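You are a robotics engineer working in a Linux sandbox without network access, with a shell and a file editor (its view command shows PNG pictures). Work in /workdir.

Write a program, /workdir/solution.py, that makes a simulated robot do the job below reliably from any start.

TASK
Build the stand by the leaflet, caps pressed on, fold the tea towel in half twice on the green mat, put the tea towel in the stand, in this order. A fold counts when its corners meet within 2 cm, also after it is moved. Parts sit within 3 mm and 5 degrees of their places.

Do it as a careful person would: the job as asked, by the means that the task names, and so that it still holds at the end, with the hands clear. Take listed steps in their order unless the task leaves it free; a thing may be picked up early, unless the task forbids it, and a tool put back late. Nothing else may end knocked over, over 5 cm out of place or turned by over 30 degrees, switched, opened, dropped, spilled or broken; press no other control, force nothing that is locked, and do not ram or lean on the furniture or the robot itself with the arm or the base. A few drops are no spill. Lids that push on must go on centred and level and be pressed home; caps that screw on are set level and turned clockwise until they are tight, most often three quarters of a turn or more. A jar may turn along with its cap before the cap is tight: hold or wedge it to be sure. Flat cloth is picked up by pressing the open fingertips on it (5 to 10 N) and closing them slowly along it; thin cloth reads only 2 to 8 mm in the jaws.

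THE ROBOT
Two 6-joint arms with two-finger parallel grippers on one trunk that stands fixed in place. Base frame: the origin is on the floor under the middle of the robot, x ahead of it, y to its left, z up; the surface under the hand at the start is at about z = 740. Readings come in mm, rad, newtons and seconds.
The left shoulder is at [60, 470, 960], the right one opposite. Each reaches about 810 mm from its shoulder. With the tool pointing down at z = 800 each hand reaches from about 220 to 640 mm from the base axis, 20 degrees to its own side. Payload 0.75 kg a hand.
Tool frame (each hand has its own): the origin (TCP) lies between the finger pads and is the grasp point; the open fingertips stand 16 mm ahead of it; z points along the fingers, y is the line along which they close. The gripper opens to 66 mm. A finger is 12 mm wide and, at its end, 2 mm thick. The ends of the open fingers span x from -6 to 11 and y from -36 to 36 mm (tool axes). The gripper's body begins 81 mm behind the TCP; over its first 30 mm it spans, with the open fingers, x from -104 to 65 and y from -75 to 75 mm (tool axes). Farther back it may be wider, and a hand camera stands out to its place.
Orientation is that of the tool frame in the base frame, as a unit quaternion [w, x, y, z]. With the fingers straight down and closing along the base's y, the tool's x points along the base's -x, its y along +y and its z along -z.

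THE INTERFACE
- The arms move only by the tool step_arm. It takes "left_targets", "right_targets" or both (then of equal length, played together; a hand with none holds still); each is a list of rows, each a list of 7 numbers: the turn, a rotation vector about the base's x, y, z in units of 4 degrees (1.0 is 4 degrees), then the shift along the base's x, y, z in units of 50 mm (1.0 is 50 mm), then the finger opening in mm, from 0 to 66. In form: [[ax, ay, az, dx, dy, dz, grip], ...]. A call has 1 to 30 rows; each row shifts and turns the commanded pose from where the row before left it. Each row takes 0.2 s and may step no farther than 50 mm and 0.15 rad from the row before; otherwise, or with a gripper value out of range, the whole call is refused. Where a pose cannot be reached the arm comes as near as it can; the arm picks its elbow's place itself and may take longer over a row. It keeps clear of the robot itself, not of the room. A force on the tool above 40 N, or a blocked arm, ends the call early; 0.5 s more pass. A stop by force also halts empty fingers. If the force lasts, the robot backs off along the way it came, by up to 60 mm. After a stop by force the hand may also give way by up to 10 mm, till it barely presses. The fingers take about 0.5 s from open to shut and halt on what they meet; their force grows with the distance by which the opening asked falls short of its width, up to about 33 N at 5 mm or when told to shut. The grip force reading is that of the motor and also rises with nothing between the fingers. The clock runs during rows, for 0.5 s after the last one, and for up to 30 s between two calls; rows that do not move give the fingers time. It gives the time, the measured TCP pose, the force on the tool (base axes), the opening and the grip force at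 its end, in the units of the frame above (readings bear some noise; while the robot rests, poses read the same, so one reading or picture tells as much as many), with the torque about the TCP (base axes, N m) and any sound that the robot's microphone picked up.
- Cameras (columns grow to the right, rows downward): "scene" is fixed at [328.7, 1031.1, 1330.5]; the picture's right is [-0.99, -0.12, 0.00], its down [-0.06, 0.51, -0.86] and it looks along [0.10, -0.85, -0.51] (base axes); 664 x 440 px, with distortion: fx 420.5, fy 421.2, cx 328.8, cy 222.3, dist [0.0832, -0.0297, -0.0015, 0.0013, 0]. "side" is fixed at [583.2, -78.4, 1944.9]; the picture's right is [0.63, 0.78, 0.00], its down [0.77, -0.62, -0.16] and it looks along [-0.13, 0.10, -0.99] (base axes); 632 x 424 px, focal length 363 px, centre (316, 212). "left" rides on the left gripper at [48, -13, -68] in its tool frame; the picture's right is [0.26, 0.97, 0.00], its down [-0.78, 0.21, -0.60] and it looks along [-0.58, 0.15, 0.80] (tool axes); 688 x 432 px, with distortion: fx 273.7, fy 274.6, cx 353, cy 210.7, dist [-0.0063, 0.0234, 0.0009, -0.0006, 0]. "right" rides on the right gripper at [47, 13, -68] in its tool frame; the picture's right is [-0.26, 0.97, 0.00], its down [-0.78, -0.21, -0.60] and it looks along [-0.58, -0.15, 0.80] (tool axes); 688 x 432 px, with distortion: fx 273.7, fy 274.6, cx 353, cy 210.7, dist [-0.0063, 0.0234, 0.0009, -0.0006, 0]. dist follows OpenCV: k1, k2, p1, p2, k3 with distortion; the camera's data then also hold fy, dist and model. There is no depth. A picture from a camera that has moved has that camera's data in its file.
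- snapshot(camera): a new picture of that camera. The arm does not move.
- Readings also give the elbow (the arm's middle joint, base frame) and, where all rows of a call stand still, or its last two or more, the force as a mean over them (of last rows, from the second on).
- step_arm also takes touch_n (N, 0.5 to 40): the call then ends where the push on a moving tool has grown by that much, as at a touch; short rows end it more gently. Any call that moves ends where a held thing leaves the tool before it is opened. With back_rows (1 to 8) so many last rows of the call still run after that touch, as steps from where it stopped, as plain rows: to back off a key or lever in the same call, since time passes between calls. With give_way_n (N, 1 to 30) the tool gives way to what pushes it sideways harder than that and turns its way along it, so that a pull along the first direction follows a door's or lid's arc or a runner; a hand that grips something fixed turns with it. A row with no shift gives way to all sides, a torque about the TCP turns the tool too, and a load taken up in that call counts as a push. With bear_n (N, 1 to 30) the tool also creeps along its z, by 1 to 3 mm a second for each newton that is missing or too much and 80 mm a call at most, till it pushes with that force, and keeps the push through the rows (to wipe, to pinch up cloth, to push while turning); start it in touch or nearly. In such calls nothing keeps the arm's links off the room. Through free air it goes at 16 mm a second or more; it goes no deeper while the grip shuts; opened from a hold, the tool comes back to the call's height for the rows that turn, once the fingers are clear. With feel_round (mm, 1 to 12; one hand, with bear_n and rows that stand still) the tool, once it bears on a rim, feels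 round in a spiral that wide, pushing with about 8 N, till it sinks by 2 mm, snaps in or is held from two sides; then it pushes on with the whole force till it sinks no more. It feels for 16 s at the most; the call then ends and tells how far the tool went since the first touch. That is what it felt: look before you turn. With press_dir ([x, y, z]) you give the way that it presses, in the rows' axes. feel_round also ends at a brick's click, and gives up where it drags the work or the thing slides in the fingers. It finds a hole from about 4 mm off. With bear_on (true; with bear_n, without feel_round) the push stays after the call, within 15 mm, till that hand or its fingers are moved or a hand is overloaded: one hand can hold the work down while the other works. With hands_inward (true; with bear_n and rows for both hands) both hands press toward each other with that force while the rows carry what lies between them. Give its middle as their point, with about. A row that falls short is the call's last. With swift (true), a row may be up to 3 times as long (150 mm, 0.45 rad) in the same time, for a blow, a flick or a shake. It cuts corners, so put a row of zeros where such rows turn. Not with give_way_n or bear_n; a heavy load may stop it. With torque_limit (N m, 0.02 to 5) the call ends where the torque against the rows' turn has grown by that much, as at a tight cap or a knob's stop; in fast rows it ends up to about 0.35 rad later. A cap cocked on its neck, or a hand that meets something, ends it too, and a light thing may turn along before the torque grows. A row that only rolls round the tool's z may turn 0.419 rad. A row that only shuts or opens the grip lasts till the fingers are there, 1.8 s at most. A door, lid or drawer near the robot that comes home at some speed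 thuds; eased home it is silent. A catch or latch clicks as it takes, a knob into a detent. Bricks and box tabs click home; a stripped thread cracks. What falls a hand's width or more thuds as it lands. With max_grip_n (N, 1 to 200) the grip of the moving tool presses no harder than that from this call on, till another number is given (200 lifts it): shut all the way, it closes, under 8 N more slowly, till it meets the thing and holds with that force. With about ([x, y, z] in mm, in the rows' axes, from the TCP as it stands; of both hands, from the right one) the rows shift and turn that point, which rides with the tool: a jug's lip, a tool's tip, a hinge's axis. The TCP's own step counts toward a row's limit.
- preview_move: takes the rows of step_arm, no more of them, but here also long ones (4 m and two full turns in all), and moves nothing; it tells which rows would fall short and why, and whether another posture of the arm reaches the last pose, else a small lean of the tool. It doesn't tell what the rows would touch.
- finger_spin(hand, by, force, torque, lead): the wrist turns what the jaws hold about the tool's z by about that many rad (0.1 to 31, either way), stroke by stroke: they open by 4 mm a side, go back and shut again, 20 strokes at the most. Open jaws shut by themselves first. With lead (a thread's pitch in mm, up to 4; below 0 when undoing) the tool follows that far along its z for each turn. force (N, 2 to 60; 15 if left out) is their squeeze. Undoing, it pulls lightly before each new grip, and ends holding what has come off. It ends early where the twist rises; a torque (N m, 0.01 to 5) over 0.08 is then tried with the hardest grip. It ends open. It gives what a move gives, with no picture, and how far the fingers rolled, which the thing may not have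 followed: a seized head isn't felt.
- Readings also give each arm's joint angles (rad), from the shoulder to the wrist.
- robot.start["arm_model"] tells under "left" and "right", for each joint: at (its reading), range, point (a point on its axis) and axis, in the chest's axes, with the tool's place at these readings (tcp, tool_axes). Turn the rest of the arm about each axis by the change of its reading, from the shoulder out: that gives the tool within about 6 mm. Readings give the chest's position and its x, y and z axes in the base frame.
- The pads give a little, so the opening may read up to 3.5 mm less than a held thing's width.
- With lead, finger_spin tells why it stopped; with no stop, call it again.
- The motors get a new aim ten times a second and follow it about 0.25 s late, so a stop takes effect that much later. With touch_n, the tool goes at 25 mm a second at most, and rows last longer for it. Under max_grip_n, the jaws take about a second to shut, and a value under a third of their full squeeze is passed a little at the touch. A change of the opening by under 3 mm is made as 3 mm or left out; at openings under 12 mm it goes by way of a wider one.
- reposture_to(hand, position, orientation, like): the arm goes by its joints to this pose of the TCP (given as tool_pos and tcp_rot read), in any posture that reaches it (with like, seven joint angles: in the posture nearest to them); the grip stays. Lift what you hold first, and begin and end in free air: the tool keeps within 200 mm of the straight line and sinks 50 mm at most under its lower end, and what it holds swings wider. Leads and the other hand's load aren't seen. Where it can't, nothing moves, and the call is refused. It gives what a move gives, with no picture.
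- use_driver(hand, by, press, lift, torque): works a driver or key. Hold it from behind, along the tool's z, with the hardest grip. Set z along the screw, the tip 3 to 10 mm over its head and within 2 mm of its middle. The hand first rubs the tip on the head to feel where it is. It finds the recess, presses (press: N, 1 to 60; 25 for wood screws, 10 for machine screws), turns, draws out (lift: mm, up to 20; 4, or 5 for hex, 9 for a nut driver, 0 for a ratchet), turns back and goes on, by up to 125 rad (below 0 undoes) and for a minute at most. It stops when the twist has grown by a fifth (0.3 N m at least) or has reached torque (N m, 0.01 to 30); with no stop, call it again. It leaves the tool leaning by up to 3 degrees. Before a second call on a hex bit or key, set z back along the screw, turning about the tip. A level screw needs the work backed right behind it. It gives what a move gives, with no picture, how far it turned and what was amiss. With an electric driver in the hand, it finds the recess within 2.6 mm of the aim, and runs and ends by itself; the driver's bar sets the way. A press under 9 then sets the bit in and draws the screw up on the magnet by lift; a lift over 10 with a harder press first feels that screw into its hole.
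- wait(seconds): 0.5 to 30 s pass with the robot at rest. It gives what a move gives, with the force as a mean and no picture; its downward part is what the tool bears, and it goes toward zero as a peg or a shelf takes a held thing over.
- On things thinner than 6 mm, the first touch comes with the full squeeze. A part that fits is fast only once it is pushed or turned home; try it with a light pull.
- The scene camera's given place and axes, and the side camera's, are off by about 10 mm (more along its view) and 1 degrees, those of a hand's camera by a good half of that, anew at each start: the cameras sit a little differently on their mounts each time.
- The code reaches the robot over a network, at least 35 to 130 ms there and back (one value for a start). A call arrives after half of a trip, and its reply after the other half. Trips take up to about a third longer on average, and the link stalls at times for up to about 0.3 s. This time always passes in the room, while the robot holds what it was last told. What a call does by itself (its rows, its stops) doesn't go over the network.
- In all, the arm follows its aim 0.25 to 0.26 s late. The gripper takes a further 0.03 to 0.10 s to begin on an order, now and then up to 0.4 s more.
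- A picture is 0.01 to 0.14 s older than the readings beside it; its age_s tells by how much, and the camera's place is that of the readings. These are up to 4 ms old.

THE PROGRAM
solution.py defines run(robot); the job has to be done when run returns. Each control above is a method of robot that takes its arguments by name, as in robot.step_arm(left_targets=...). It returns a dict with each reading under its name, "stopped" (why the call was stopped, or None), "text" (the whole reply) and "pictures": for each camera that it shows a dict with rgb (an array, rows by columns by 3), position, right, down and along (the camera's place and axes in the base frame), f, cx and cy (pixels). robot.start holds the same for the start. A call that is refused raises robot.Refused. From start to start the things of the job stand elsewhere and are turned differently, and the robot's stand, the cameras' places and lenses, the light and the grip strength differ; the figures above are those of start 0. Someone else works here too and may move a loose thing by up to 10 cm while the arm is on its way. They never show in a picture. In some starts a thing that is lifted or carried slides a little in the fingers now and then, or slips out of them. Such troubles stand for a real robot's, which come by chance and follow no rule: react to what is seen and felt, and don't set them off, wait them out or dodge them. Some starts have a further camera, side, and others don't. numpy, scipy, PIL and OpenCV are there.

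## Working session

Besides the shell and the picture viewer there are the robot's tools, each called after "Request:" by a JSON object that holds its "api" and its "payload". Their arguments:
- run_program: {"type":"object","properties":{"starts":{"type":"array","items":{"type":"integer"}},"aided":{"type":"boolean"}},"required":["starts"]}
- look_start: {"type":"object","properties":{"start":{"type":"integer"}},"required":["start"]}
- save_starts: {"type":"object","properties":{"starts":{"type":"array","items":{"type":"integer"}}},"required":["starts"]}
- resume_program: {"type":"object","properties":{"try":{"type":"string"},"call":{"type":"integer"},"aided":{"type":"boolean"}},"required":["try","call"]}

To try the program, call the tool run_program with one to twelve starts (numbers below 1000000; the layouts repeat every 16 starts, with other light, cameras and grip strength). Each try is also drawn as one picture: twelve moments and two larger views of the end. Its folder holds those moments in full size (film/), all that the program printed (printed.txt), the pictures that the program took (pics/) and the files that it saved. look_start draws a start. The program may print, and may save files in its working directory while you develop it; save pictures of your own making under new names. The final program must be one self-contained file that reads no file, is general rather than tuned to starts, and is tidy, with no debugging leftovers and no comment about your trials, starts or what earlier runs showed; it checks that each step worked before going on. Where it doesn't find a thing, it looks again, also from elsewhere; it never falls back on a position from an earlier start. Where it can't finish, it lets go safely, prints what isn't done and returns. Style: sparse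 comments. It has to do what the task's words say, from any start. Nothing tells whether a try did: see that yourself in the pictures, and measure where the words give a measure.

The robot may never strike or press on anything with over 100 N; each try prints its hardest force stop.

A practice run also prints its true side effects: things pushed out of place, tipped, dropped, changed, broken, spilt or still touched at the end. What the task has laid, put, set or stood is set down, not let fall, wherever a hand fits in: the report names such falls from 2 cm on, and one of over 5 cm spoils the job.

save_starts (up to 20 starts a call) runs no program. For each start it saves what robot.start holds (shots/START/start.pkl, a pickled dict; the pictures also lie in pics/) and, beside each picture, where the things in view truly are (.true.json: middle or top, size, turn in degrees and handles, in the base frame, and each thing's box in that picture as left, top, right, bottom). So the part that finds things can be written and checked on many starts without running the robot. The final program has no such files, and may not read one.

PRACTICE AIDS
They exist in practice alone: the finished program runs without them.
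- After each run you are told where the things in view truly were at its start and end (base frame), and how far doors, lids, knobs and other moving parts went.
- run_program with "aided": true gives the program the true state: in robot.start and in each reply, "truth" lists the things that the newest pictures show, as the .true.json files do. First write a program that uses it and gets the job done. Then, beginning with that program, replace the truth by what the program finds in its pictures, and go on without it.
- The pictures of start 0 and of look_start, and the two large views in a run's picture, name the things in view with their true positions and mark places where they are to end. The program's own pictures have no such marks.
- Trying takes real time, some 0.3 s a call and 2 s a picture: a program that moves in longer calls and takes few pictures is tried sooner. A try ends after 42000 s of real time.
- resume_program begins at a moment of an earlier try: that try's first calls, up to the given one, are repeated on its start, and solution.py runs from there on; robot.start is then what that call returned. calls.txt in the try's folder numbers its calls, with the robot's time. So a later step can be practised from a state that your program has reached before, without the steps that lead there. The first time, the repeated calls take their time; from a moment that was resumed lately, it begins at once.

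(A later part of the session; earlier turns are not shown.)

```bash
cd /workdir && for s in 0 6 8 11 5 15; do echo "== $s"; grep -v "shot\|settle" runs/023_start$s/log.txt | cut -c1-200 | grep -v "^  File\|^    \|Traceback" | tail -12; done; cd dev; python3 - <<'E'
from lib import *
S=shots('023_start0')
L=[s for s in S if s.tag in('held','hover','boardheld')]
grid([s.rgb for s in L][:8],cols=2,labels=[s.tag+str(s.n) for s in L])
E
```

```text
== 0
cal left [ 0.55 -0.11  0.35 -1.97 -1.44  1.75 -5.12 -2.5  -3.49  0.27  0.48  0.08  0.02  0.   -0.01 -0.17]
cal right [ 0.   -0.14  0.54 -0.78 -0.87 -0.5  -5.8  -3.64  4.23  0.41 -0.46  0.    0.03  0.02 -0.05 -0.06]
cal pairs 5379 misfit 0.27 [640 657 640 596 640 640 587 640 640 640 640 640 640 620 640  17 640 601]
board 6.8
long 16.9
{'name': 'long slat', 'centre': [354.0, 3.0, 747.0], 'size': [280.0, 18.0, 11.0], 'yaw': -90.0, 'tilt': 1, 'foot_top_z': [741.0, 753.0]}
long 16.9
short 16.9
{'name': 'short slat', 'centre': [357.0, 2.0, 747.0], 'size': [220.0, 18.0, 11.0], 'yaw': -90.0, 'tilt': 0, 'foot_top_z': [741.0, 752.0]}
short 16.9
<run_path>.Trouble: the right arm cannot reach [ 650. -365.  850.]

== 6
cal left [-0.85  0.37 -0.39  1.21 -0.34  0.3   5.24  2.17  0.71 -0.03 -0.6  -0.02 -0.01 -0.02 -0.1   0.09]
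cal right [ 0.63  0.33 -0.28 -3.39  1.63  2.99  0.82 -1.87  0.32  0.25  0.03  0.1  -0.04 -0.01  0.02  0.05]
cal pairs 5238 misfit 0.27 [640 642 652 573 649 648 508 637 623 657 661 662 605 473 604 287 594 361]
board 7.0
long 16.6
{'name': 'long slat', 'centre': [360.0, 1.0, 747.0], 'size': [280.0, 18.0, 11.0], 'yaw': -90.0, 'tilt': 0, 'foot_top_z': [741.0, 752.0]}
long 17.0
short 16.6
{'name': 'short slat', 'centre': [359.0, 1.0, 747.0], 'size': [220.0, 18.0, 11.0], 'yaw': -90.0, 'tilt': 0, 'foot_top_z': [741.0, 752.0]}
short 17.0
== 8
cal left [-1.14  0.14 -0.37  1.81 -3.52 -0.07  1.28  0.88 -3.4   0.52  0.22 -0.01 -0.01 -0.01  0.08 -0.02]
cal right [ 0.82  0.41 -0.46 -3.58 -1.77  0.59  2.89 -4.57  0.97  0.07  0.4   0.06 -0.03 -0.   -0.08  0.12]
cal pairs 5568 misfit 0.29 [671 666 670 670 665 666 324 657 512 646 636 654 602 652 629 593 632 591]
board 7.0
long 10.0
{'name': 'long slat', 'centre': [350.0, 0.0, 750.0], 'size': [280.0, 18.0, 11.0], 'yaw': -90.0, 'tilt': 90, 'foot_top_z': [741.0, 760.0]}
long 9.7
short 0.0
{'name': 'short slat', 'centre': [457.0, 435.0, 754.0], 'size': [220.0, 18.0, 11.0], 'yaw': -91.0, 'tilt': 0, 'foot_top_z': [749.0, 760.0]}
<run_path>.Trouble: the right arm cannot reach [361.  61. 839.]

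== 11
cal left [  0.52  -0.27   0.47  -2.26   0.25   2.65  10.06  -2.03 -12.39   0.23  -0.18   0.07   0.04   0.01   0.04   0.03]
cal right [-1.46 -0.3   0.57  3.31  1.24  1.74 -0.08 -3.09 -0.09 -0.33 -0.08  0.07  0.02  0.02  0.15 -0.19]
cal pairs 5649 misfit 0.25 [659 658 657 658 661 660 595 656 640 674 640 664 640 660 664 257 658 597]
board 6.8
long 16.7
{'name': 'long slat', 'centre': [358.0, 1.0, 747.0], 'size': [280.0, 18.0, 11.0], 'yaw': -90.0, 'tilt': 0, 'foot_top_z': [742.0, 753.0]}
long 16.7
short 16.7
{'name': 'short slat', 'centre': [358.0, 2.0, 747.0], 'size': [220.0, 18.0, 11.0], 'yaw': -90.0, 'tilt': 0, 'foot_top_z': [742.0, 753.0]}
short 16.7
== 5
cal left [ 0.95 -0.04  0.14 -0.03  3.33 -3.13 -1.02  2.53 -8.09 -0.06 -0.13 -0.11  0.01  0.02  0.15 -0.1 ]
cal right [-0.82 -0.6   0.66  3.82 -0.88  2.92 -7.37 -0.29 10.57 -0.77 -0.32  0.07  0.02  0.   -0.03 -0.14]
cal pairs 3789 misfit 0.28 [502 466 569 453 546 510   0 478 178 559 466 330 159 547 518 218 554 525]
<run_path>.Trouble: the left arm cannot reach [645. 277. 867.]

== 15
cal left [ 1.48 -0.06  0.14 -3.29  0.73  2.51 -6.79 -4.04  3.93 -0.18  0.01  0.12  0.02  0.   -0.01 -0.08]
cal right [-0.21 -0.07  0.04  1.11 -0.34  3.73 -9.97  2.04  7.79 -0.03 -0.14  0.06  0.01 -0.   -0.01 -0.09]
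cal pairs 4759 misfit 0.24 [626 628 589 618 632 625 332 511 357 608 588 521 609 522 529  15 629 579]
board 6.8
long 16.8
{'name': 'long slat', 'centre': [357.0, -1.0, 747.0], 'size': [280.0, 18.0, 11.0], 'yaw': -91.0, 'tilt': 0, 'foot_top_z': [742.0, 753.0]}
long 16.8
short 16.8
{'name': 'short slat', 'centre': [355.0, 0.0, 747.0], 'size': [220.0, 18.0, 11.0], 'yaw': -91.0, 'tilt': 0, 'foot_top_z': [742.0, 753.0]}
short 16.8
<run_path>.Trouble: the right arm cannot reach [ 655. -434.  850.]
```

View /workdir/view/a.png

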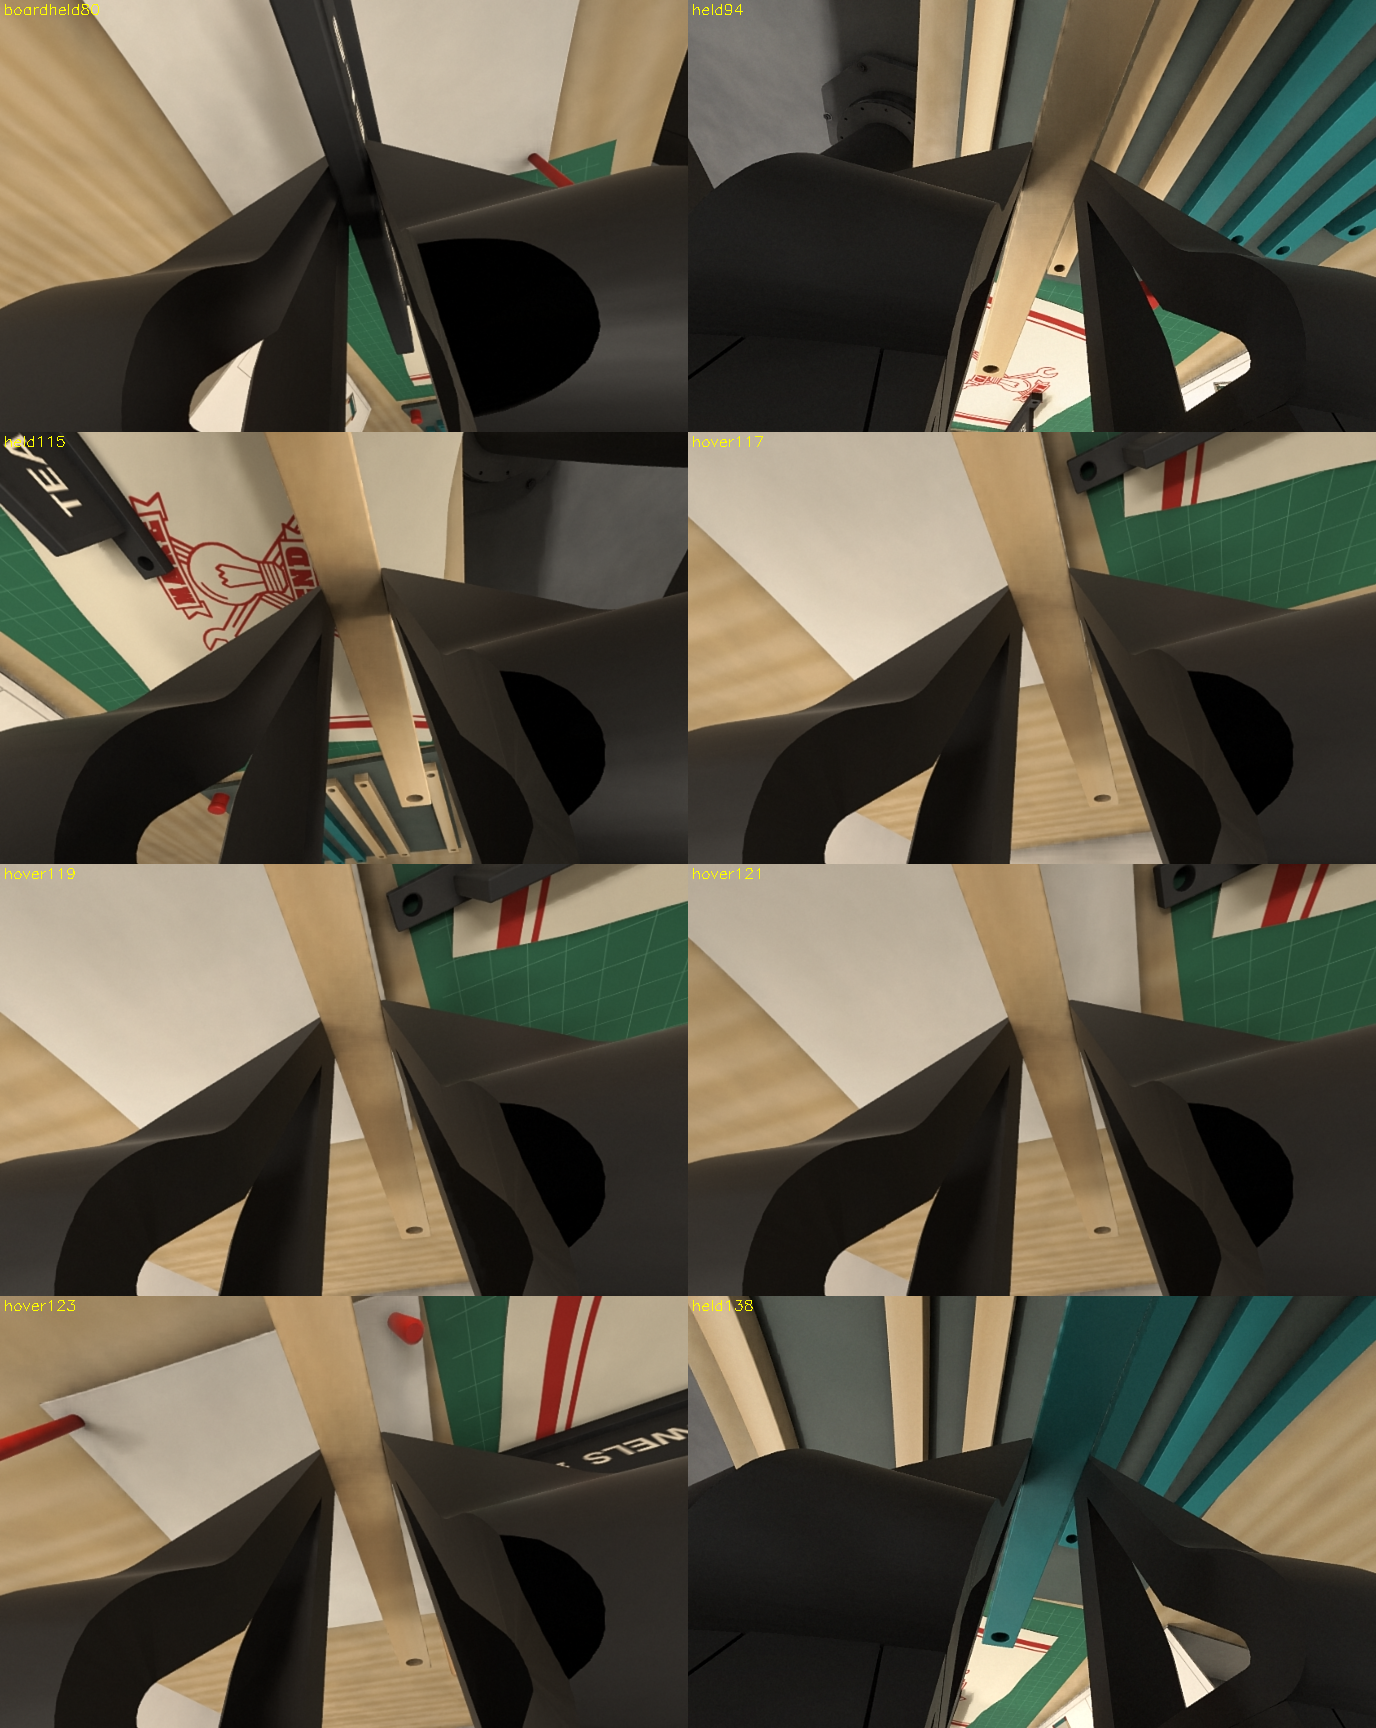

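```bash
cd /workdir/dev; python3 - <<'E'
from lib import *
ims=[];lab=[]
for r in ('023_start8','023_start11','023_start0'):
    S=shots(r); th=records(r,'things')[0][1:]; th=th[0]+th[1]+th[2]+[th[3]]
    for s in [s for s in S if s.tag=='pre'][:1]+[s for s in S if s.tag=='survey'][:1]:
        im=overlay(s,th)
        dots(im,s.project(apply(s.tool,[[x,b*s.opening/2,16] for x in(-6,8,11) for b in(-1,1)])),(0,255,0))
        ims.append(im); lab.append(r+s.tag)
grid(ims,cols=2,labels=lab)
E
```

```text
(no output)
```

View /workdir/view/a.png

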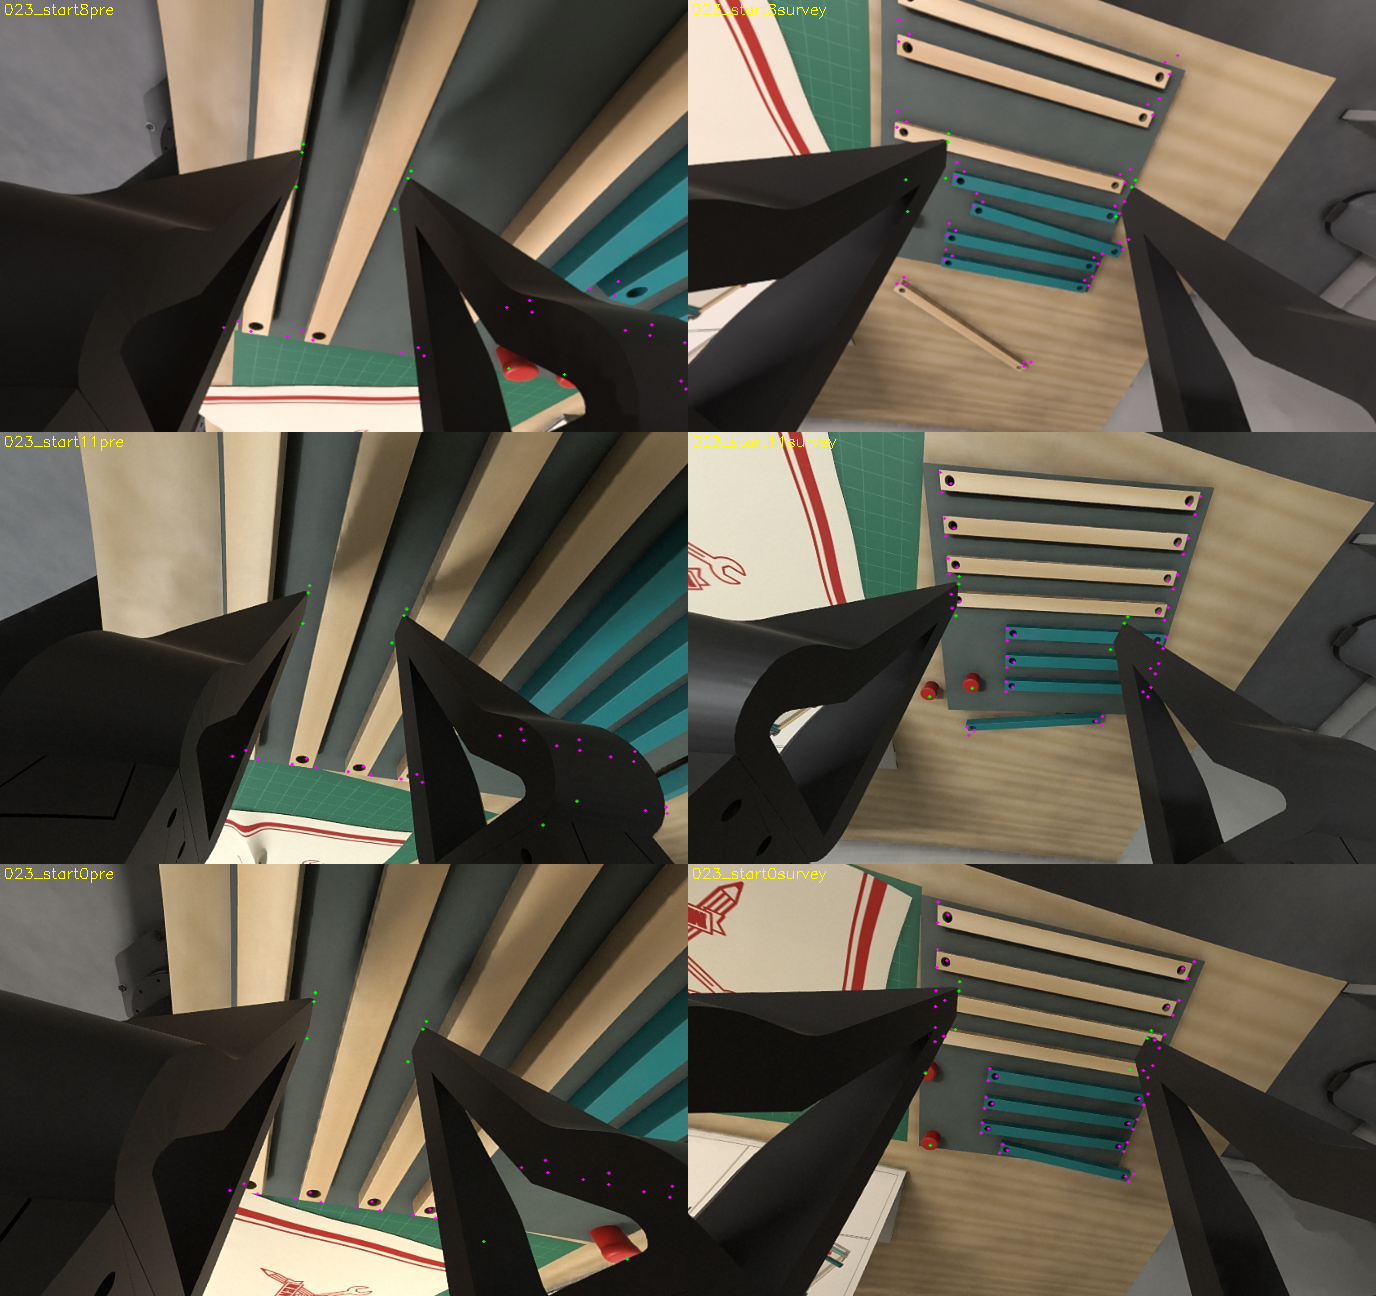

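```bash
cd /workdir/dev; python3 - <<'E'
from lib import *
for s in range(16):
    st=start(s)
    print(s,st['chest position'],np.round(st['chest axes'],3).ravel()[[1,2,5]],st['arm_model']['left']['point'][:2],st['arm_model']['right']['point'][1], st['left_tool_pos'], 'side' in st['pictures'])
    for h in ('left','right'):
        a=Arm(h,st); j=np.array(st[h+'_joint angles']); print('     ',h,deg(a.read).round(2),deg(j).round(2))
    if s>3: break
print(start(8)['chest position'],start(8)['arm_model']['left'])
E
```

```text
0 [0.1, 0.1, 960.1] [0. 0. 0.] [[60.0, 470.0, -48.0], [60.0, 470.0, 0.0]] [60.0, -470.0, 0.0] [323.1, 142.9, 1042.7] True
      left [-51.22  12.76  76.69   0.02  91.86 -50.99] [51.22 12.72  0.   76.72  0.11 91.9  50.88]
      right [60.57 16.85 65.65 -0.01 98.67 60.34] [60.62 17.02  0.   65.49  0.   98.78 60.28]
1 [-0.1, 0.1, 960.2] [0. 0. 0.] [[60.0, 470.0, -48.1], [60.0, 470.0, 0.0]] [60.0, -470.0, 0.0] [287.5, 23.1, 1052.3] True
      left [-63.    33.77  41.64  -0.04 106.02 -62.67] [ 63.03  33.8    0.    41.48   0.11 106.23  62.62]
      right [23.06 -2.08 91.8   0.03 91.52 23.07] [23.09 -2.12  0.   91.79  0.   91.5  22.98]
2 [0.0, -0.1, 959.8] [0. 0. 0.] [[60.0, 470.0, -48.1], [60.0, 470.0, 0.0]] [60.0, -470.0, 0.0] [344.0, 78.8, 1004.8] True
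      left [-53.99  26.8   62.46  -0.06  92.2  -53.76] [53.97 26.87  0.   62.4   0.11 92.19 53.69]
      right [31.41  7.41 82.24 -0.09 91.75 31.07] [31.4   7.28  0.   82.39 -0.11 91.67 31.11]
3 [-0.1, 0.1, 960.0] [0. 0. 0.] [[60.0, 470.0, -48.1], [60.0, 470.0, 0.0]] [60.0, -470.0, 0.0] [332.0, 121.7, 1017.3] True
      left [-52.01  17.45  74.7    0.01  89.15 -51.78] [52.02 17.42  0.   74.83  0.   89.09 51.68]
      right [60.71 17.3  69.23 -0.12 94.84 60.36] [60.68 17.3   0.   69.21  0.   94.88 60.28]
4 [-0.0, 0.0, 960.0] [0. 0. 0.] [[60.0, 470.0, -48.1], [60.0, 470.0, 0.0]] [60.0, -470.0, 0.0] [329.6, 128.1, 998.9] True
      left [-51.71  16.42  79.76  -0.08  85.2  -51.47] [51.68 16.39  0.   79.81  0.11 85.2  51.39]
      right [53.04 22.18 63.32  0.04 95.97 52.82] [53.11 22.17  0.   63.43  0.11 95.91 52.83]
[-0.1, -0.1, 959.9] {'at': [0.89448, 0.23527, 0.0, 1.33046, -0.00017, 1.59785, 0.88994], 'range': [[-3.05433, 3.05433], [-1.81514, 1.22173], [0.0, 0.0], [0.03491, 3.10669], [-3.05433, 3.05433], [-1.8326, 2.19911], [-3.05433, 3.05433]], 'point': [[60.0, 470.0, -48.0], [60.0, 470.0, 0.0], [60.0, 470.0, 0.0], [140.0, 370.3, 277.9], [265.2, 214.4, 278.9], [327.8, 136.4, 279.4], [326.4, 138.2, 174.7]], 'axis': [[0.0, 0.0, -1.0], [0.7798, 0.626, 0.0], [0.0, 0.0, 0.0], [0.7798, 0.626, 0.0], [-0.626, 0.7798, -0.0051], [0.7798, 0.626, 0.0001], [0.0136, -0.0172, 0.9998]], 'slides': [False, False, False, False, False, False, False], 'tcp': [325.2, 139.8, 79.7], 'tool_axes': [[-0.9999, 0.0036, 0.0129], [0.0038, 0.9998, 0.0171], [-0.0128, 0.0172, -0.9998]]}
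```

```bash
cd /workdir/dev; python3 - <<'E'
from lib import *
ims=[];lab=[]
for r in ('023_start0','023_start6'):
    S=shots(r)
    for s in [s for s in S if s.tag in('dowel','cap')]:
        ims.append(s.rgb[20:170,240:440] if s.arm.name=='right' else s.rgb[20:170,270:470]); lab.append(r+s.tag)
grid(ims,cols=4,labels=lab,scale=2)
ims=[]
for r in ('023_start0','023_start11'):
    S=shots(r)
    ims+=[s.rgb for s in S if s.tag=='stand']+[s.rgb for s in S if s.tag=='towelslat'][:1]+[s.rgb for s in S if s.tag=='boardparked']
grid(ims,'/workdir/view/b.png',cols=2)
E
```

```text
(no output)
```

View /workdir/view/a.png

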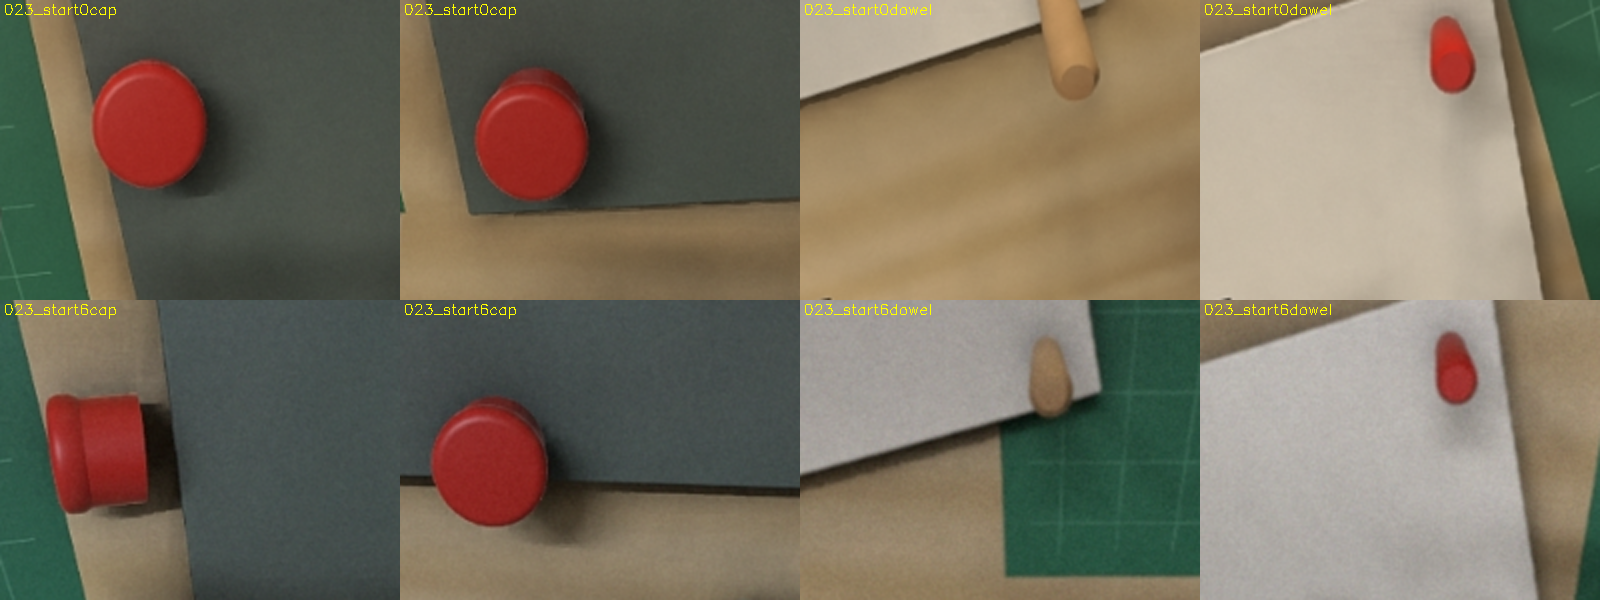

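View /workdir/view/b.png

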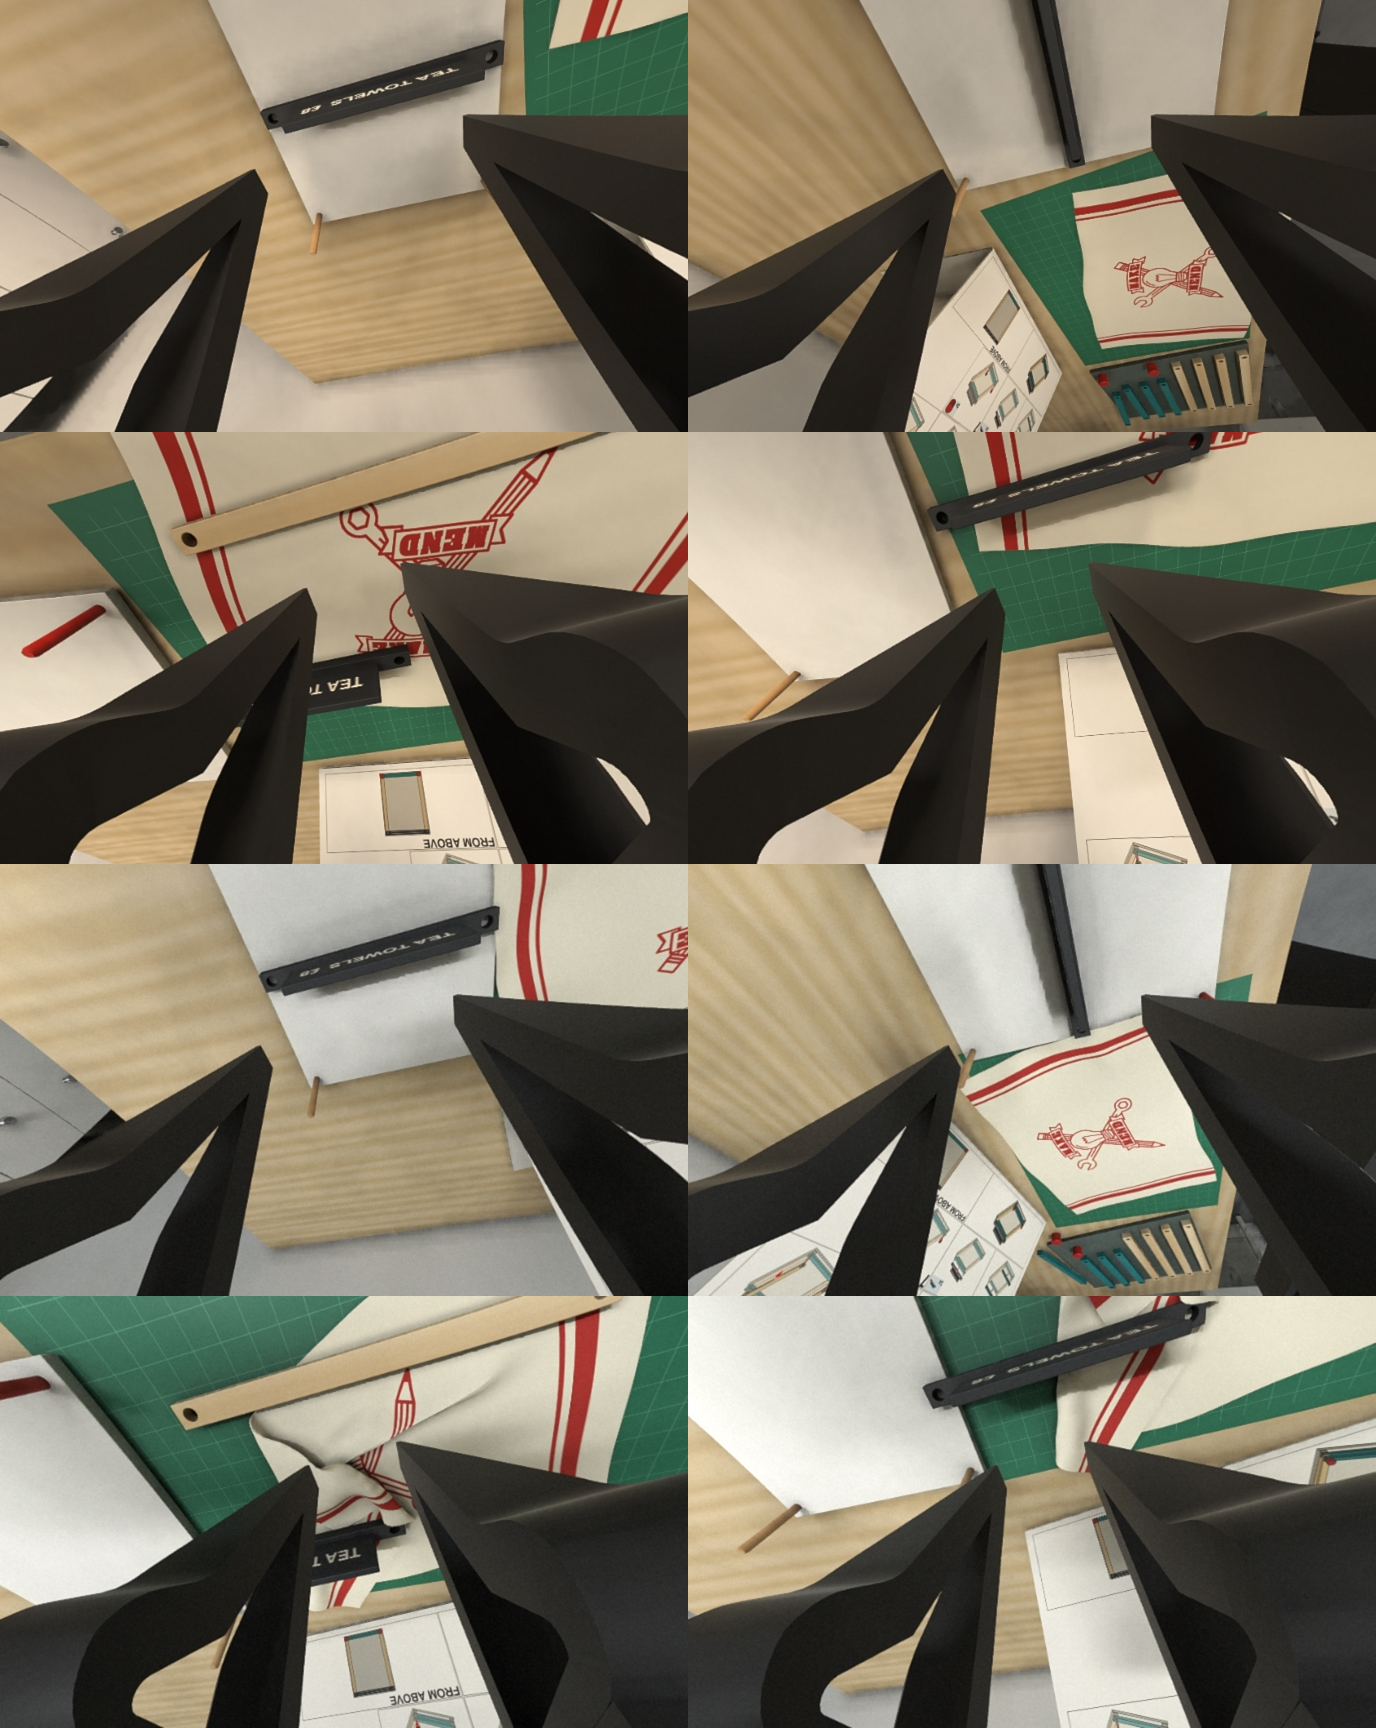

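```bash
cd /workdir
cd dev; python3 - <<'E'
from lib import *
a=Arm('left',start(0))
for r in ('023_start0','023_start11'):
    E=records(r,'step'); last={}
    print(r)
    for _,n,items in E[25:70]:
        for name,aim,read,f,m,mf,slack in items:
            d=deg(read-aim-a.lag(read,slack)); st=deg(aim-last.get(name,aim)); last[name]=aim
            if name=='right' or n>100: print(n,name[0],'step',st.round(1),'res',d.round(2),'sl',slack.round(1))
    break
E
```

```text
023_start0
65 r step [0. 0. 0. 0. 0. 0.] res [ 0.28  0.17  0.35 -0.09 -0.15  0.34] sl [ 1.  1. -1. -1. -1.  1.]
67 r step [  0.    7.  -11.8   0.    4.9 -90.4] res [ 0.25  0.15  0.28 -0.19  0.01 -0.06] sl [ 1.  1. -1. -1.  1. -1.]
69 r step [  4.5  31.9 -36.2  -7.3  -9.1  96.3] res [-0.06  0.47 -0.24  0.13  0.52 -0.18] sl [ 1.  1. -1. -1.  1.  1.]
71 r step [ 12.8 -34.9  63.4   7.6 -15.9  11.4] res [ 0.12  0.23 -0.23 -0.02  0.17  0.37] sl [ 1. -1.  1.  1. -1.  1.]
73 r step [ -17.5   10.1   -9.8    0.     1.1 -107.3] res [ 0.18  0.08  0.23 -0.04 -0.24  0.37] sl [-1.  1.  1.  1. -1. -1.]
74 r step [-0.2 -1.4 -0.7  0.   0.2 -0.4] res [ 0.11  0.07 -0.53  0.08  0.42  0.1 ] sl [-1. -1. -1.  1.  1. -1.]
75 r step [ 0.8 -0.2  0.6  0.  -0.2  0.7] res [ 0.02  0.2  -0.07  0.02 -0.04  0.08] sl [ 1. -1.  1.  1. -1.  1.]
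76 r step [ 0.   4.8  1.1  0.  -4.2  0. ] res [ 0.16  0.04  0.43 -0.13 -0.44  0.5 ] sl [ 1.  1.  1.  1. -1.  1.]
78 r step [0. 0. 0. 0. 0. 0.] res [ 0.1   0.14  0.37 -0.06 -0.33  0.41] sl [ 1.  1.  1.  1. -1.  1.]
79 r step [  0.  -10.7  -6.5  -0.   15.1   0. ] res [0.34 0.26 0.1  0.02 0.02 0.31] sl [ 1. -1. -1.  1.  1.  1.]
81 r step [ 23.3  31.9 -35.7  -0.    5.6  15.3] res [ 0.18  0.56 -0.29  0.08  0.2   0.26] sl [ 1.  1.  1.  1. -1.  1.]
82 r step [ 0.   1.3  0.5  0.  -1.8  0. ] res [ 0.21  0.07  0.35  0.24 -0.16  0.22] sl [ 1.  1.  1.  1. -1.  1.]
83 r step [0. 0. 0. 0. 0. 0.] res [ 0.26  0.05  0.39  0.26 -0.4   0.26] sl [ 1.  1.  1.  1. -1.  1.]
84 r step [ 0.  -7.1 -6.3 -0.  11.  -0. ] res [ 0.21  0.68 -0.83  0.18  0.63  0.42] sl [ 1. -1. -1.  1.  1.  1.]
85 r step [ -2.3   1.  -11.5  -0.   12.4  88.4] res [-0.04  0.01  0.77  0.26 -0.4  -0.33] sl [-1.  1. -1.  1.  1.  1.]
87 r step [-37.7 -67.7  86.3   0.  -18.  -38.1] res [ 0.09 -0.05  0.33  0.27  0.16  0.05] sl [-1. -1.  1.  1.  1. -1.]
99 r step [ 56.3  63.4 -67.5  -0.    3.6  56.1] res [-0.21  0.06  0.63  0.3  -0.23 -0.19] sl [ 1.  1. -1.  1.  1.  1.]
101 r step [  2.4  -4.7  14.8   0.  -11.2 -15.1] res [-0.21 -0.03  0.49  0.29 -0.47  0.01] sl [ 1. -1.  1.  1. -1. -1.]
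105 r step [  0.   12.3  -9.6   0.   -0.9 -72.8] res [ 0.1   0.47 -0.3   0.09  0.4   0.1 ] sl [ 1.  1.  1.  1. -1. -1.]
106 r step [-0.6 -1.7  0.3  0.  -0.4  0. ] res [ 0.06  0.23 -0.27  0.09  0.57 -0.05] sl [-1. -1.  1.  1. -1. -1.]
107 r step [-0.1 -0.4  0.   0.  -0.2  0. ] res [ 0.16  0.18  0.25  0.1   0.19 -0.07] sl [-1. -1.  1.  1. -1. -1.]
108 r step [-0.1  2.  -1.   0.   0.8  0. ] res [ 0.13  0.29  0.16  0.13 -0.14 -0.04] sl [-1.  1. -1.  1.  1. -1.]
109 r step [ 0.  -1.6 -0.2  0.   0.2  0. ] res [ 0.1   0.02 -0.45  0.13  0.04 -0.06] sl [-1. -1. -1.  1.  1. -1.]
110 r step [ 0.  -0.2  0.9  0.  -0.3  0. ] res [ 0.11  0.04  0.22 -0.02 -0.07 -0.01] sl [-1. -1.  1.  1. -1. -1.]
112 r step [ 0.2  4.3  0.3  0.  -2.7  0. ] res [-0.03  0.24  0.02  0.2   0.18 -0.27] sl [-1.  1.  1.  1. -1. -1.]
113 r step [0. 0. 0. 0. 0. 0.] res [-0.04  0.14  0.23  0.17 -0.04 -0.11] sl [-1.  1.  1.  1. -1. -1.]
114 r step [  0.  -10.3  -6.3  -0.   14.2   0. ] res [-0.13  0.51 -0.32  0.13  0.24 -0.12] sl [-1. -1. -1.  1.  1. -1.]
116 r step [-31.7 -10.5  21.   -0.   -8.5  66.7] res [ 0.28  0.5  -0.33  0.2   0.3   0.08] sl [-1.  1. -1.  1.  1.  1.]
118 r step [ 0.   2.2  3.  -0.  -4.6 -0. ] res [-0.01  0.25  0.32  0.21 -0.36  0.17] sl [-1.  1.  1.  1. -1.  1.]
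120 r step [-3.9 -5.6  7.2  0.  -3.2 -4.3] res [ 0.08  0.43 -0.29  0.12  0.26  0.26] sl [-1. -1.  1.  1. -1. -1.]
122 r step [  9.  -13.2  21.1  -0.   -7.5   8.8] res [ 0.05  0.08  0.36  0.33 -0.2   0.  ] sl [ 1. -1.  1.  1. -1.  1.]
124 r step [ 14.9  27.6 -29.3   0.    2.8 -83.5] res [ 0.17  0.19  0.58  0.04  0.05 -0.1 ] sl [ 1.  1.  1.  1. -1. -1.]
125 r step [ 0.   1.6  0.1  0.  -1.7  0. ] res [ 0.12 -0.69  0.02  0.16  0.91 -0.22] sl [ 1.  1.  1.  1. -1. -1.]
126 r step [0. 0. 0. 0. 0. 0.] res [ 0.12 -0.69 -0.03  0.16  1.07 -0.22] sl [ 1.  1.  1.  1. -1. -1.]
```

```bash
cd /workdir/dev; cat > t2.py <<'E'
from lib import *
F=np.array([[8.5,0,16.5],[8.5,2.5,16.5],[-6.5,0,16],[-6.5,2.5,16],[-27,0,-45],[-45,0,-85],[20,0,-62],[20,40,-62],[18,24,-38],[15,11,-22],[-45,40,-85]])
def mask(s,F):
    m=np.zeros(s.rgb.shape[:2],np.uint8)
    for side in (-1,1):
        P=(F+[0,s.opening/2,0])*[1,side,1]
        loc=apply(inverse(s.camera)@s.tool,P)
        uv=loc[:,:2]/np.maximum(loc[:,2:],2)*s.lens[[0,1],[0,1]]+s.lens[:2,2]
        cv2.fillConvexPoly(m,cv2.convexHull(uv.round().astype(np.int32)),1)
    return m
if __name__=='__main__':
    S=shots('023_start0'); ims=[]
    pick=[[s for s in S if s.tag==t and s.arm.name==h][0] for t,h in (('stand','right'),('towelslat','right'),('hover','right'),('boardheld','right'),('survey','left'),('held','left'))]
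    for s in pick:
        im=np.clip((s.rgb/255.)**0.6*255,0,255).astype(np.uint8); m=mask(s,F); c,_=cv2.findContours(m,0,1); cv2.drawContours(im,c,-1,(0,255,0),1); ims.append(im)
    grid(ims,cols=2,scale=0.8)
E
python3 t2.py
```

```text
(no output)
```

View /workdir/view/a.png

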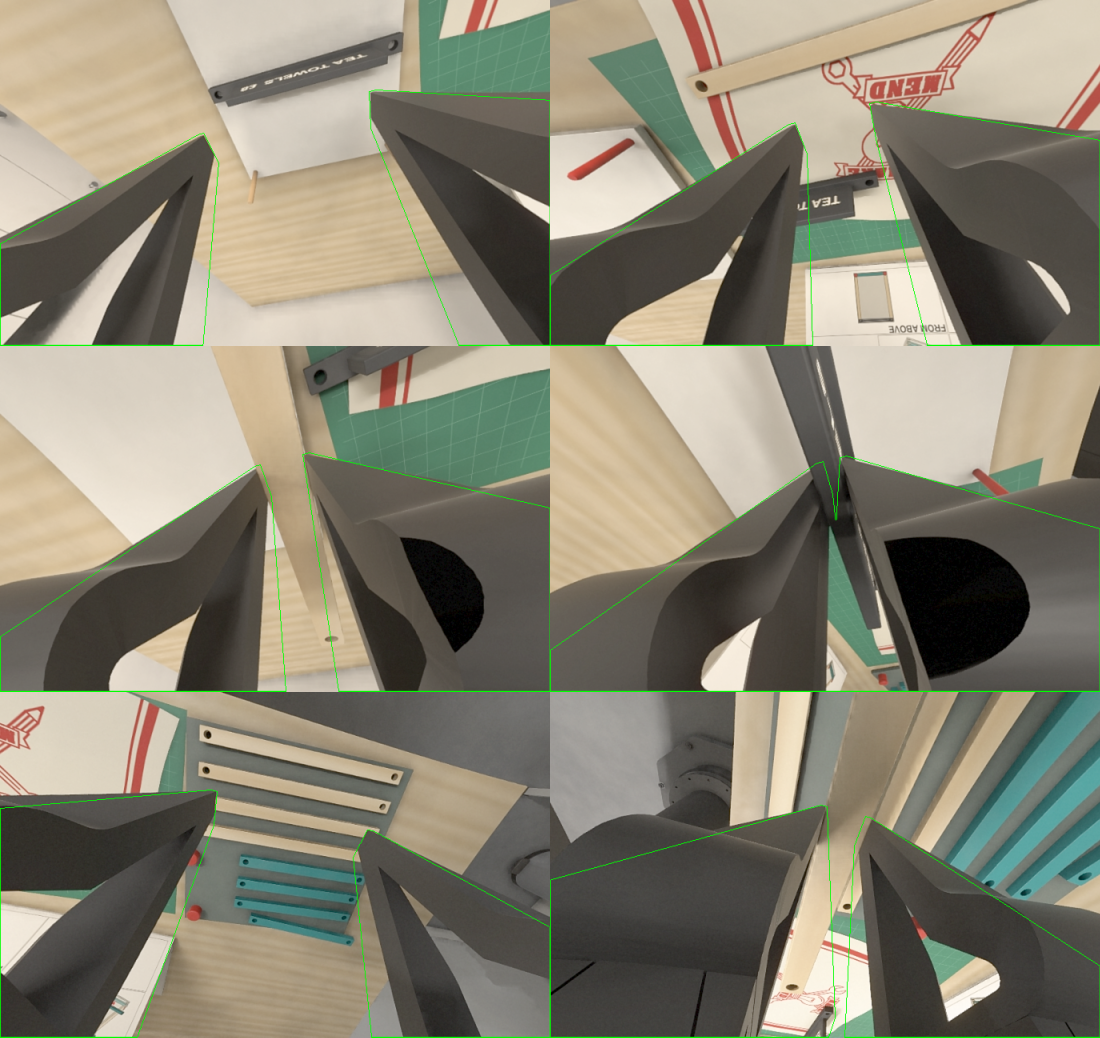

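```bash
cd /workdir/dev; cat > t3.py <<'E'
from lib import *
import collections
groups=collections.defaultdict(list)
for r in ('023_start0','023_start6','023_start15','023_start11'):
    for s in shots(r): groups[(r,s.arm.name,round(s.opening/3))].append(s)
data=[]
for k,S in groups.items():
    if len(S)<3: continue
    g=np.max([cv2.cvtColor(s.rgb,cv2.COLOR_RGB2GRAY) for s in S],0)
    dark=cv2.morphologyEx((g<100).astype(np.uint8),cv2.MORPH_OPEN,np.ones((3,3)))
    n,l=cv2.connectedComponents(dark); keepm=np.isin(l,[l[425,60],l[425,640],l[330,5],l[330,680]])&(dark>0)
    keepm[:85]=0
    filled=keepm.copy()
    for side,sl in ((0,slice(0,360)),(1,slice(360,688))):
        for y in range(432):
            xs=np.nonzero(keepm[y,sl])[0]
            if len(xs) and y>300: filled[y,sl][(slice(0,xs.max()) if side==0 else slice(xs.min(),None))]=1
    from scipy.ndimage import binary_fill_holes
    filled=binary_fill_holes(np.pad(filled,((0,1),(1,1)),constant_values=1))[:-1,1:-1]
    print(k,len(S),S[0].opening); data.append((S[0],filled,len(S)))
def mask(s,H,sc=2):
    m=np.zeros((432//sc,688//sc),np.uint8)
    T=inverse(s.camera)@s.tool
    for F in H:
      for side in (-1,1):
        loc=apply(T,(F+[0,s.opening/2,0])*[1,side,1])
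        uv=np.clip(loc[:,:2]/np.maximum(loc[:,2:],2)*s.lens[[0,1],[0,1]]+s.lens[:2,2],-4000,4000)
        cv2.fillConvexPoly(m,cv2.convexHull((uv/sc*8).round().astype(np.int32)),1,8,3)
    return m>0
H=[np.array([[8.5,0,16.5],[8.5,2.5,16.5],[-6.5,0,16],[-27,5,-45],[-25,10,-75],[18,24,-38],[15,60,-62]],float),np.array([[15,12,-25],[18,35,-40],[15,70,-55],[-20,12,-60],[0,60,-80.]])]
D=[(s,f[::2,::2]) for s,f,n in data if n>=5]
def cost(H): return sum(2.5*(f&~m).sum()+(m&~f).sum() for s,f in D for m in [mask(s,H)])
rng=np.random.default_rng(0); c=cost(H); print(c)
for it in range(6000):
    G=[h.copy() for h in H]; a=rng.integers(2); b=rng.integers(len(G[a]))
    if a==0 and b<3: continue
    G[a][b]+=rng.normal(0,rng.choice([1,2,5]),3).round()
    if np.abs(G[a][b]).max()>110: continue
    d=cost(G)
    if d<c: c,H=d,G
print(c,[h.tolist() for h in H])
ims=[]
for s,f,n in data[:4]+data[-2:]:
    im=np.clip((s.rgb/255.)**0.6*255,0,255).astype(np.uint8); m=mask(s,H,1).astype(np.uint8); cc,_=cv2.findContours(m,0,1); cv2.drawContours(im,cc,-1,(0,255,0),1); ims.append(im)
grid(ims,cols=3,scale=0.66)
E
time python3 t3.py
```

```text
('023_start0', 'left', 22) 15 65.9
('023_start0', 'right', 22) 14 65.9
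('023_start0', 'right', 10) 4 29.9
('023_start0', 'right', 11) 4 33.8
('023_start0', 'right', 6) 8 16.9
('023_start6', 'left', 22) 15 65.9
('023_start6', 'right', 22) 14 65.9
('023_start6', 'right', 10) 4 30.0
('023_start6', 'right', 11) 4 34.0
('023_start6', 'right', 6) 10 16.6
('023_start15', 'left', 22) 15 66.0
('023_start15', 'right', 22) 14 66.0
('023_start15', 'right', 10) 4 30.0
('023_start15', 'right', 11) 4 33.8
('023_start15', 'right', 6) 8 16.8
('023_start11', 'left', 22) 15 66.0
('023_start11', 'right', 22) 14 66.0
('023_start11', 'right', 10) 4 30.1
('023_start11', 'right', 11) 4 33.8
('023_start11', 'right', 6) 10 16.7
92605.5
60129.5 [[[8.5, 0.0, 16.5], [8.5, 2.5, 16.5], [-6.5, 0.0, 16.0], [-34.0, 10.0, -46.0], [-9.0, 6.0, -58.0], [28.0, 11.0, -36.0], [6.0, 63.0, -73.0]], [[28.0, 3.0, -46.0], [10.0, 44.0, -27.0], [7.0, 91.0, -25.0], [38.0, 4.0, -62.0], [16.0, 51.0, -68.0]]]
real	0m11.452s
user	0m11.365s
sys	0m0.252s
```

View /workdir/view/a.png

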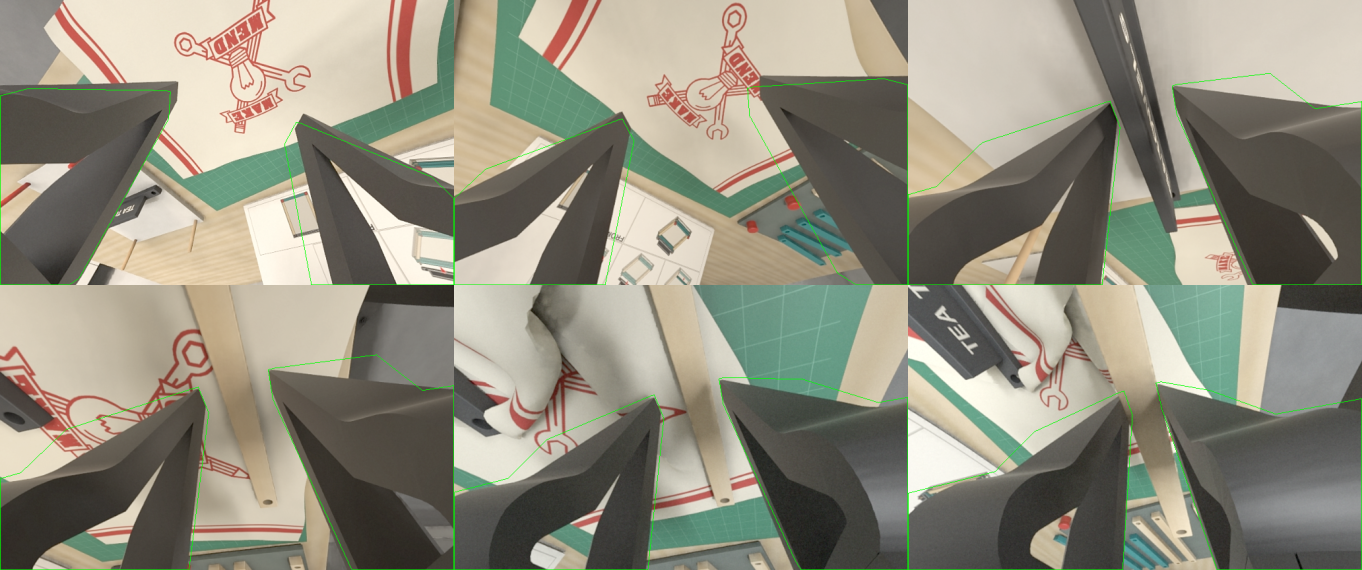

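```bash
cd /workdir/dev; python3 - <<'E'
import re
s=open('lib.py').read()
s=s.replace("""    for _,n,t,h,pic,err,mount,op,truth in records(r,'shot'):
""","""    E=records(r,'shot'); last={e[3]:e[5] for e in E}
    for _,n,t,h,pic,err,mount,op,truth in E:
        if not err.any(): err=last[h]
""")
open('lib.py','w').write(s)
E
cat > t2.py <<'E'
from lib import *
H=[np.array([[8.5,0,16.5],[8.5,2.5,16.5],[-6.5,0,16],[-34,8,-46],[-30,10,-80],[18,24,-38],[15,11,-22],[10,60,-70]]),np.array([[16,18,-30],[15,45,-34],[12,75,-45],[20,10,-62],[10,60,-70]])]
def mask(s,H):
    m=np.zeros(s.rgb.shape[:2],np.uint8)
    for F in H:
      for side in (-1,1):
        P=(F+[0,s.opening/2,0])*[1,side,1]
        loc=apply(inverse(s.camera)@s.tool,P)
        uv=loc[:,:2]/np.maximum(loc[:,2:],2)*s.lens[[0,1],[0,1]]+s.lens[:2,2]
        cv2.fillConvexPoly(m,cv2.convexHull(uv.round().astype(np.int32)),1)
    return m
if __name__=='__main__':
    S=shots('023_start0'); ims=[]
    pick=[[s for s in S if s.tag==t and s.arm.name==h][0] for t,h in (('stand','right'),('towelslat','right'),('hover','right'),('boardheld','right'),('survey','left'),('held','left'))]
    for s in pick:
        im=np.clip((s.rgb/255.)**0.6*255,0,255).astype(np.uint8); m=mask(s,H); c,_=cv2.findContours(m,0,1); cv2.drawContours(im,c,-1,(0,255,0),1); ims.append(im)
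    grid(ims,cols=3,scale=0.66)
E
python3 t2.py
```

```text
(no output)
```

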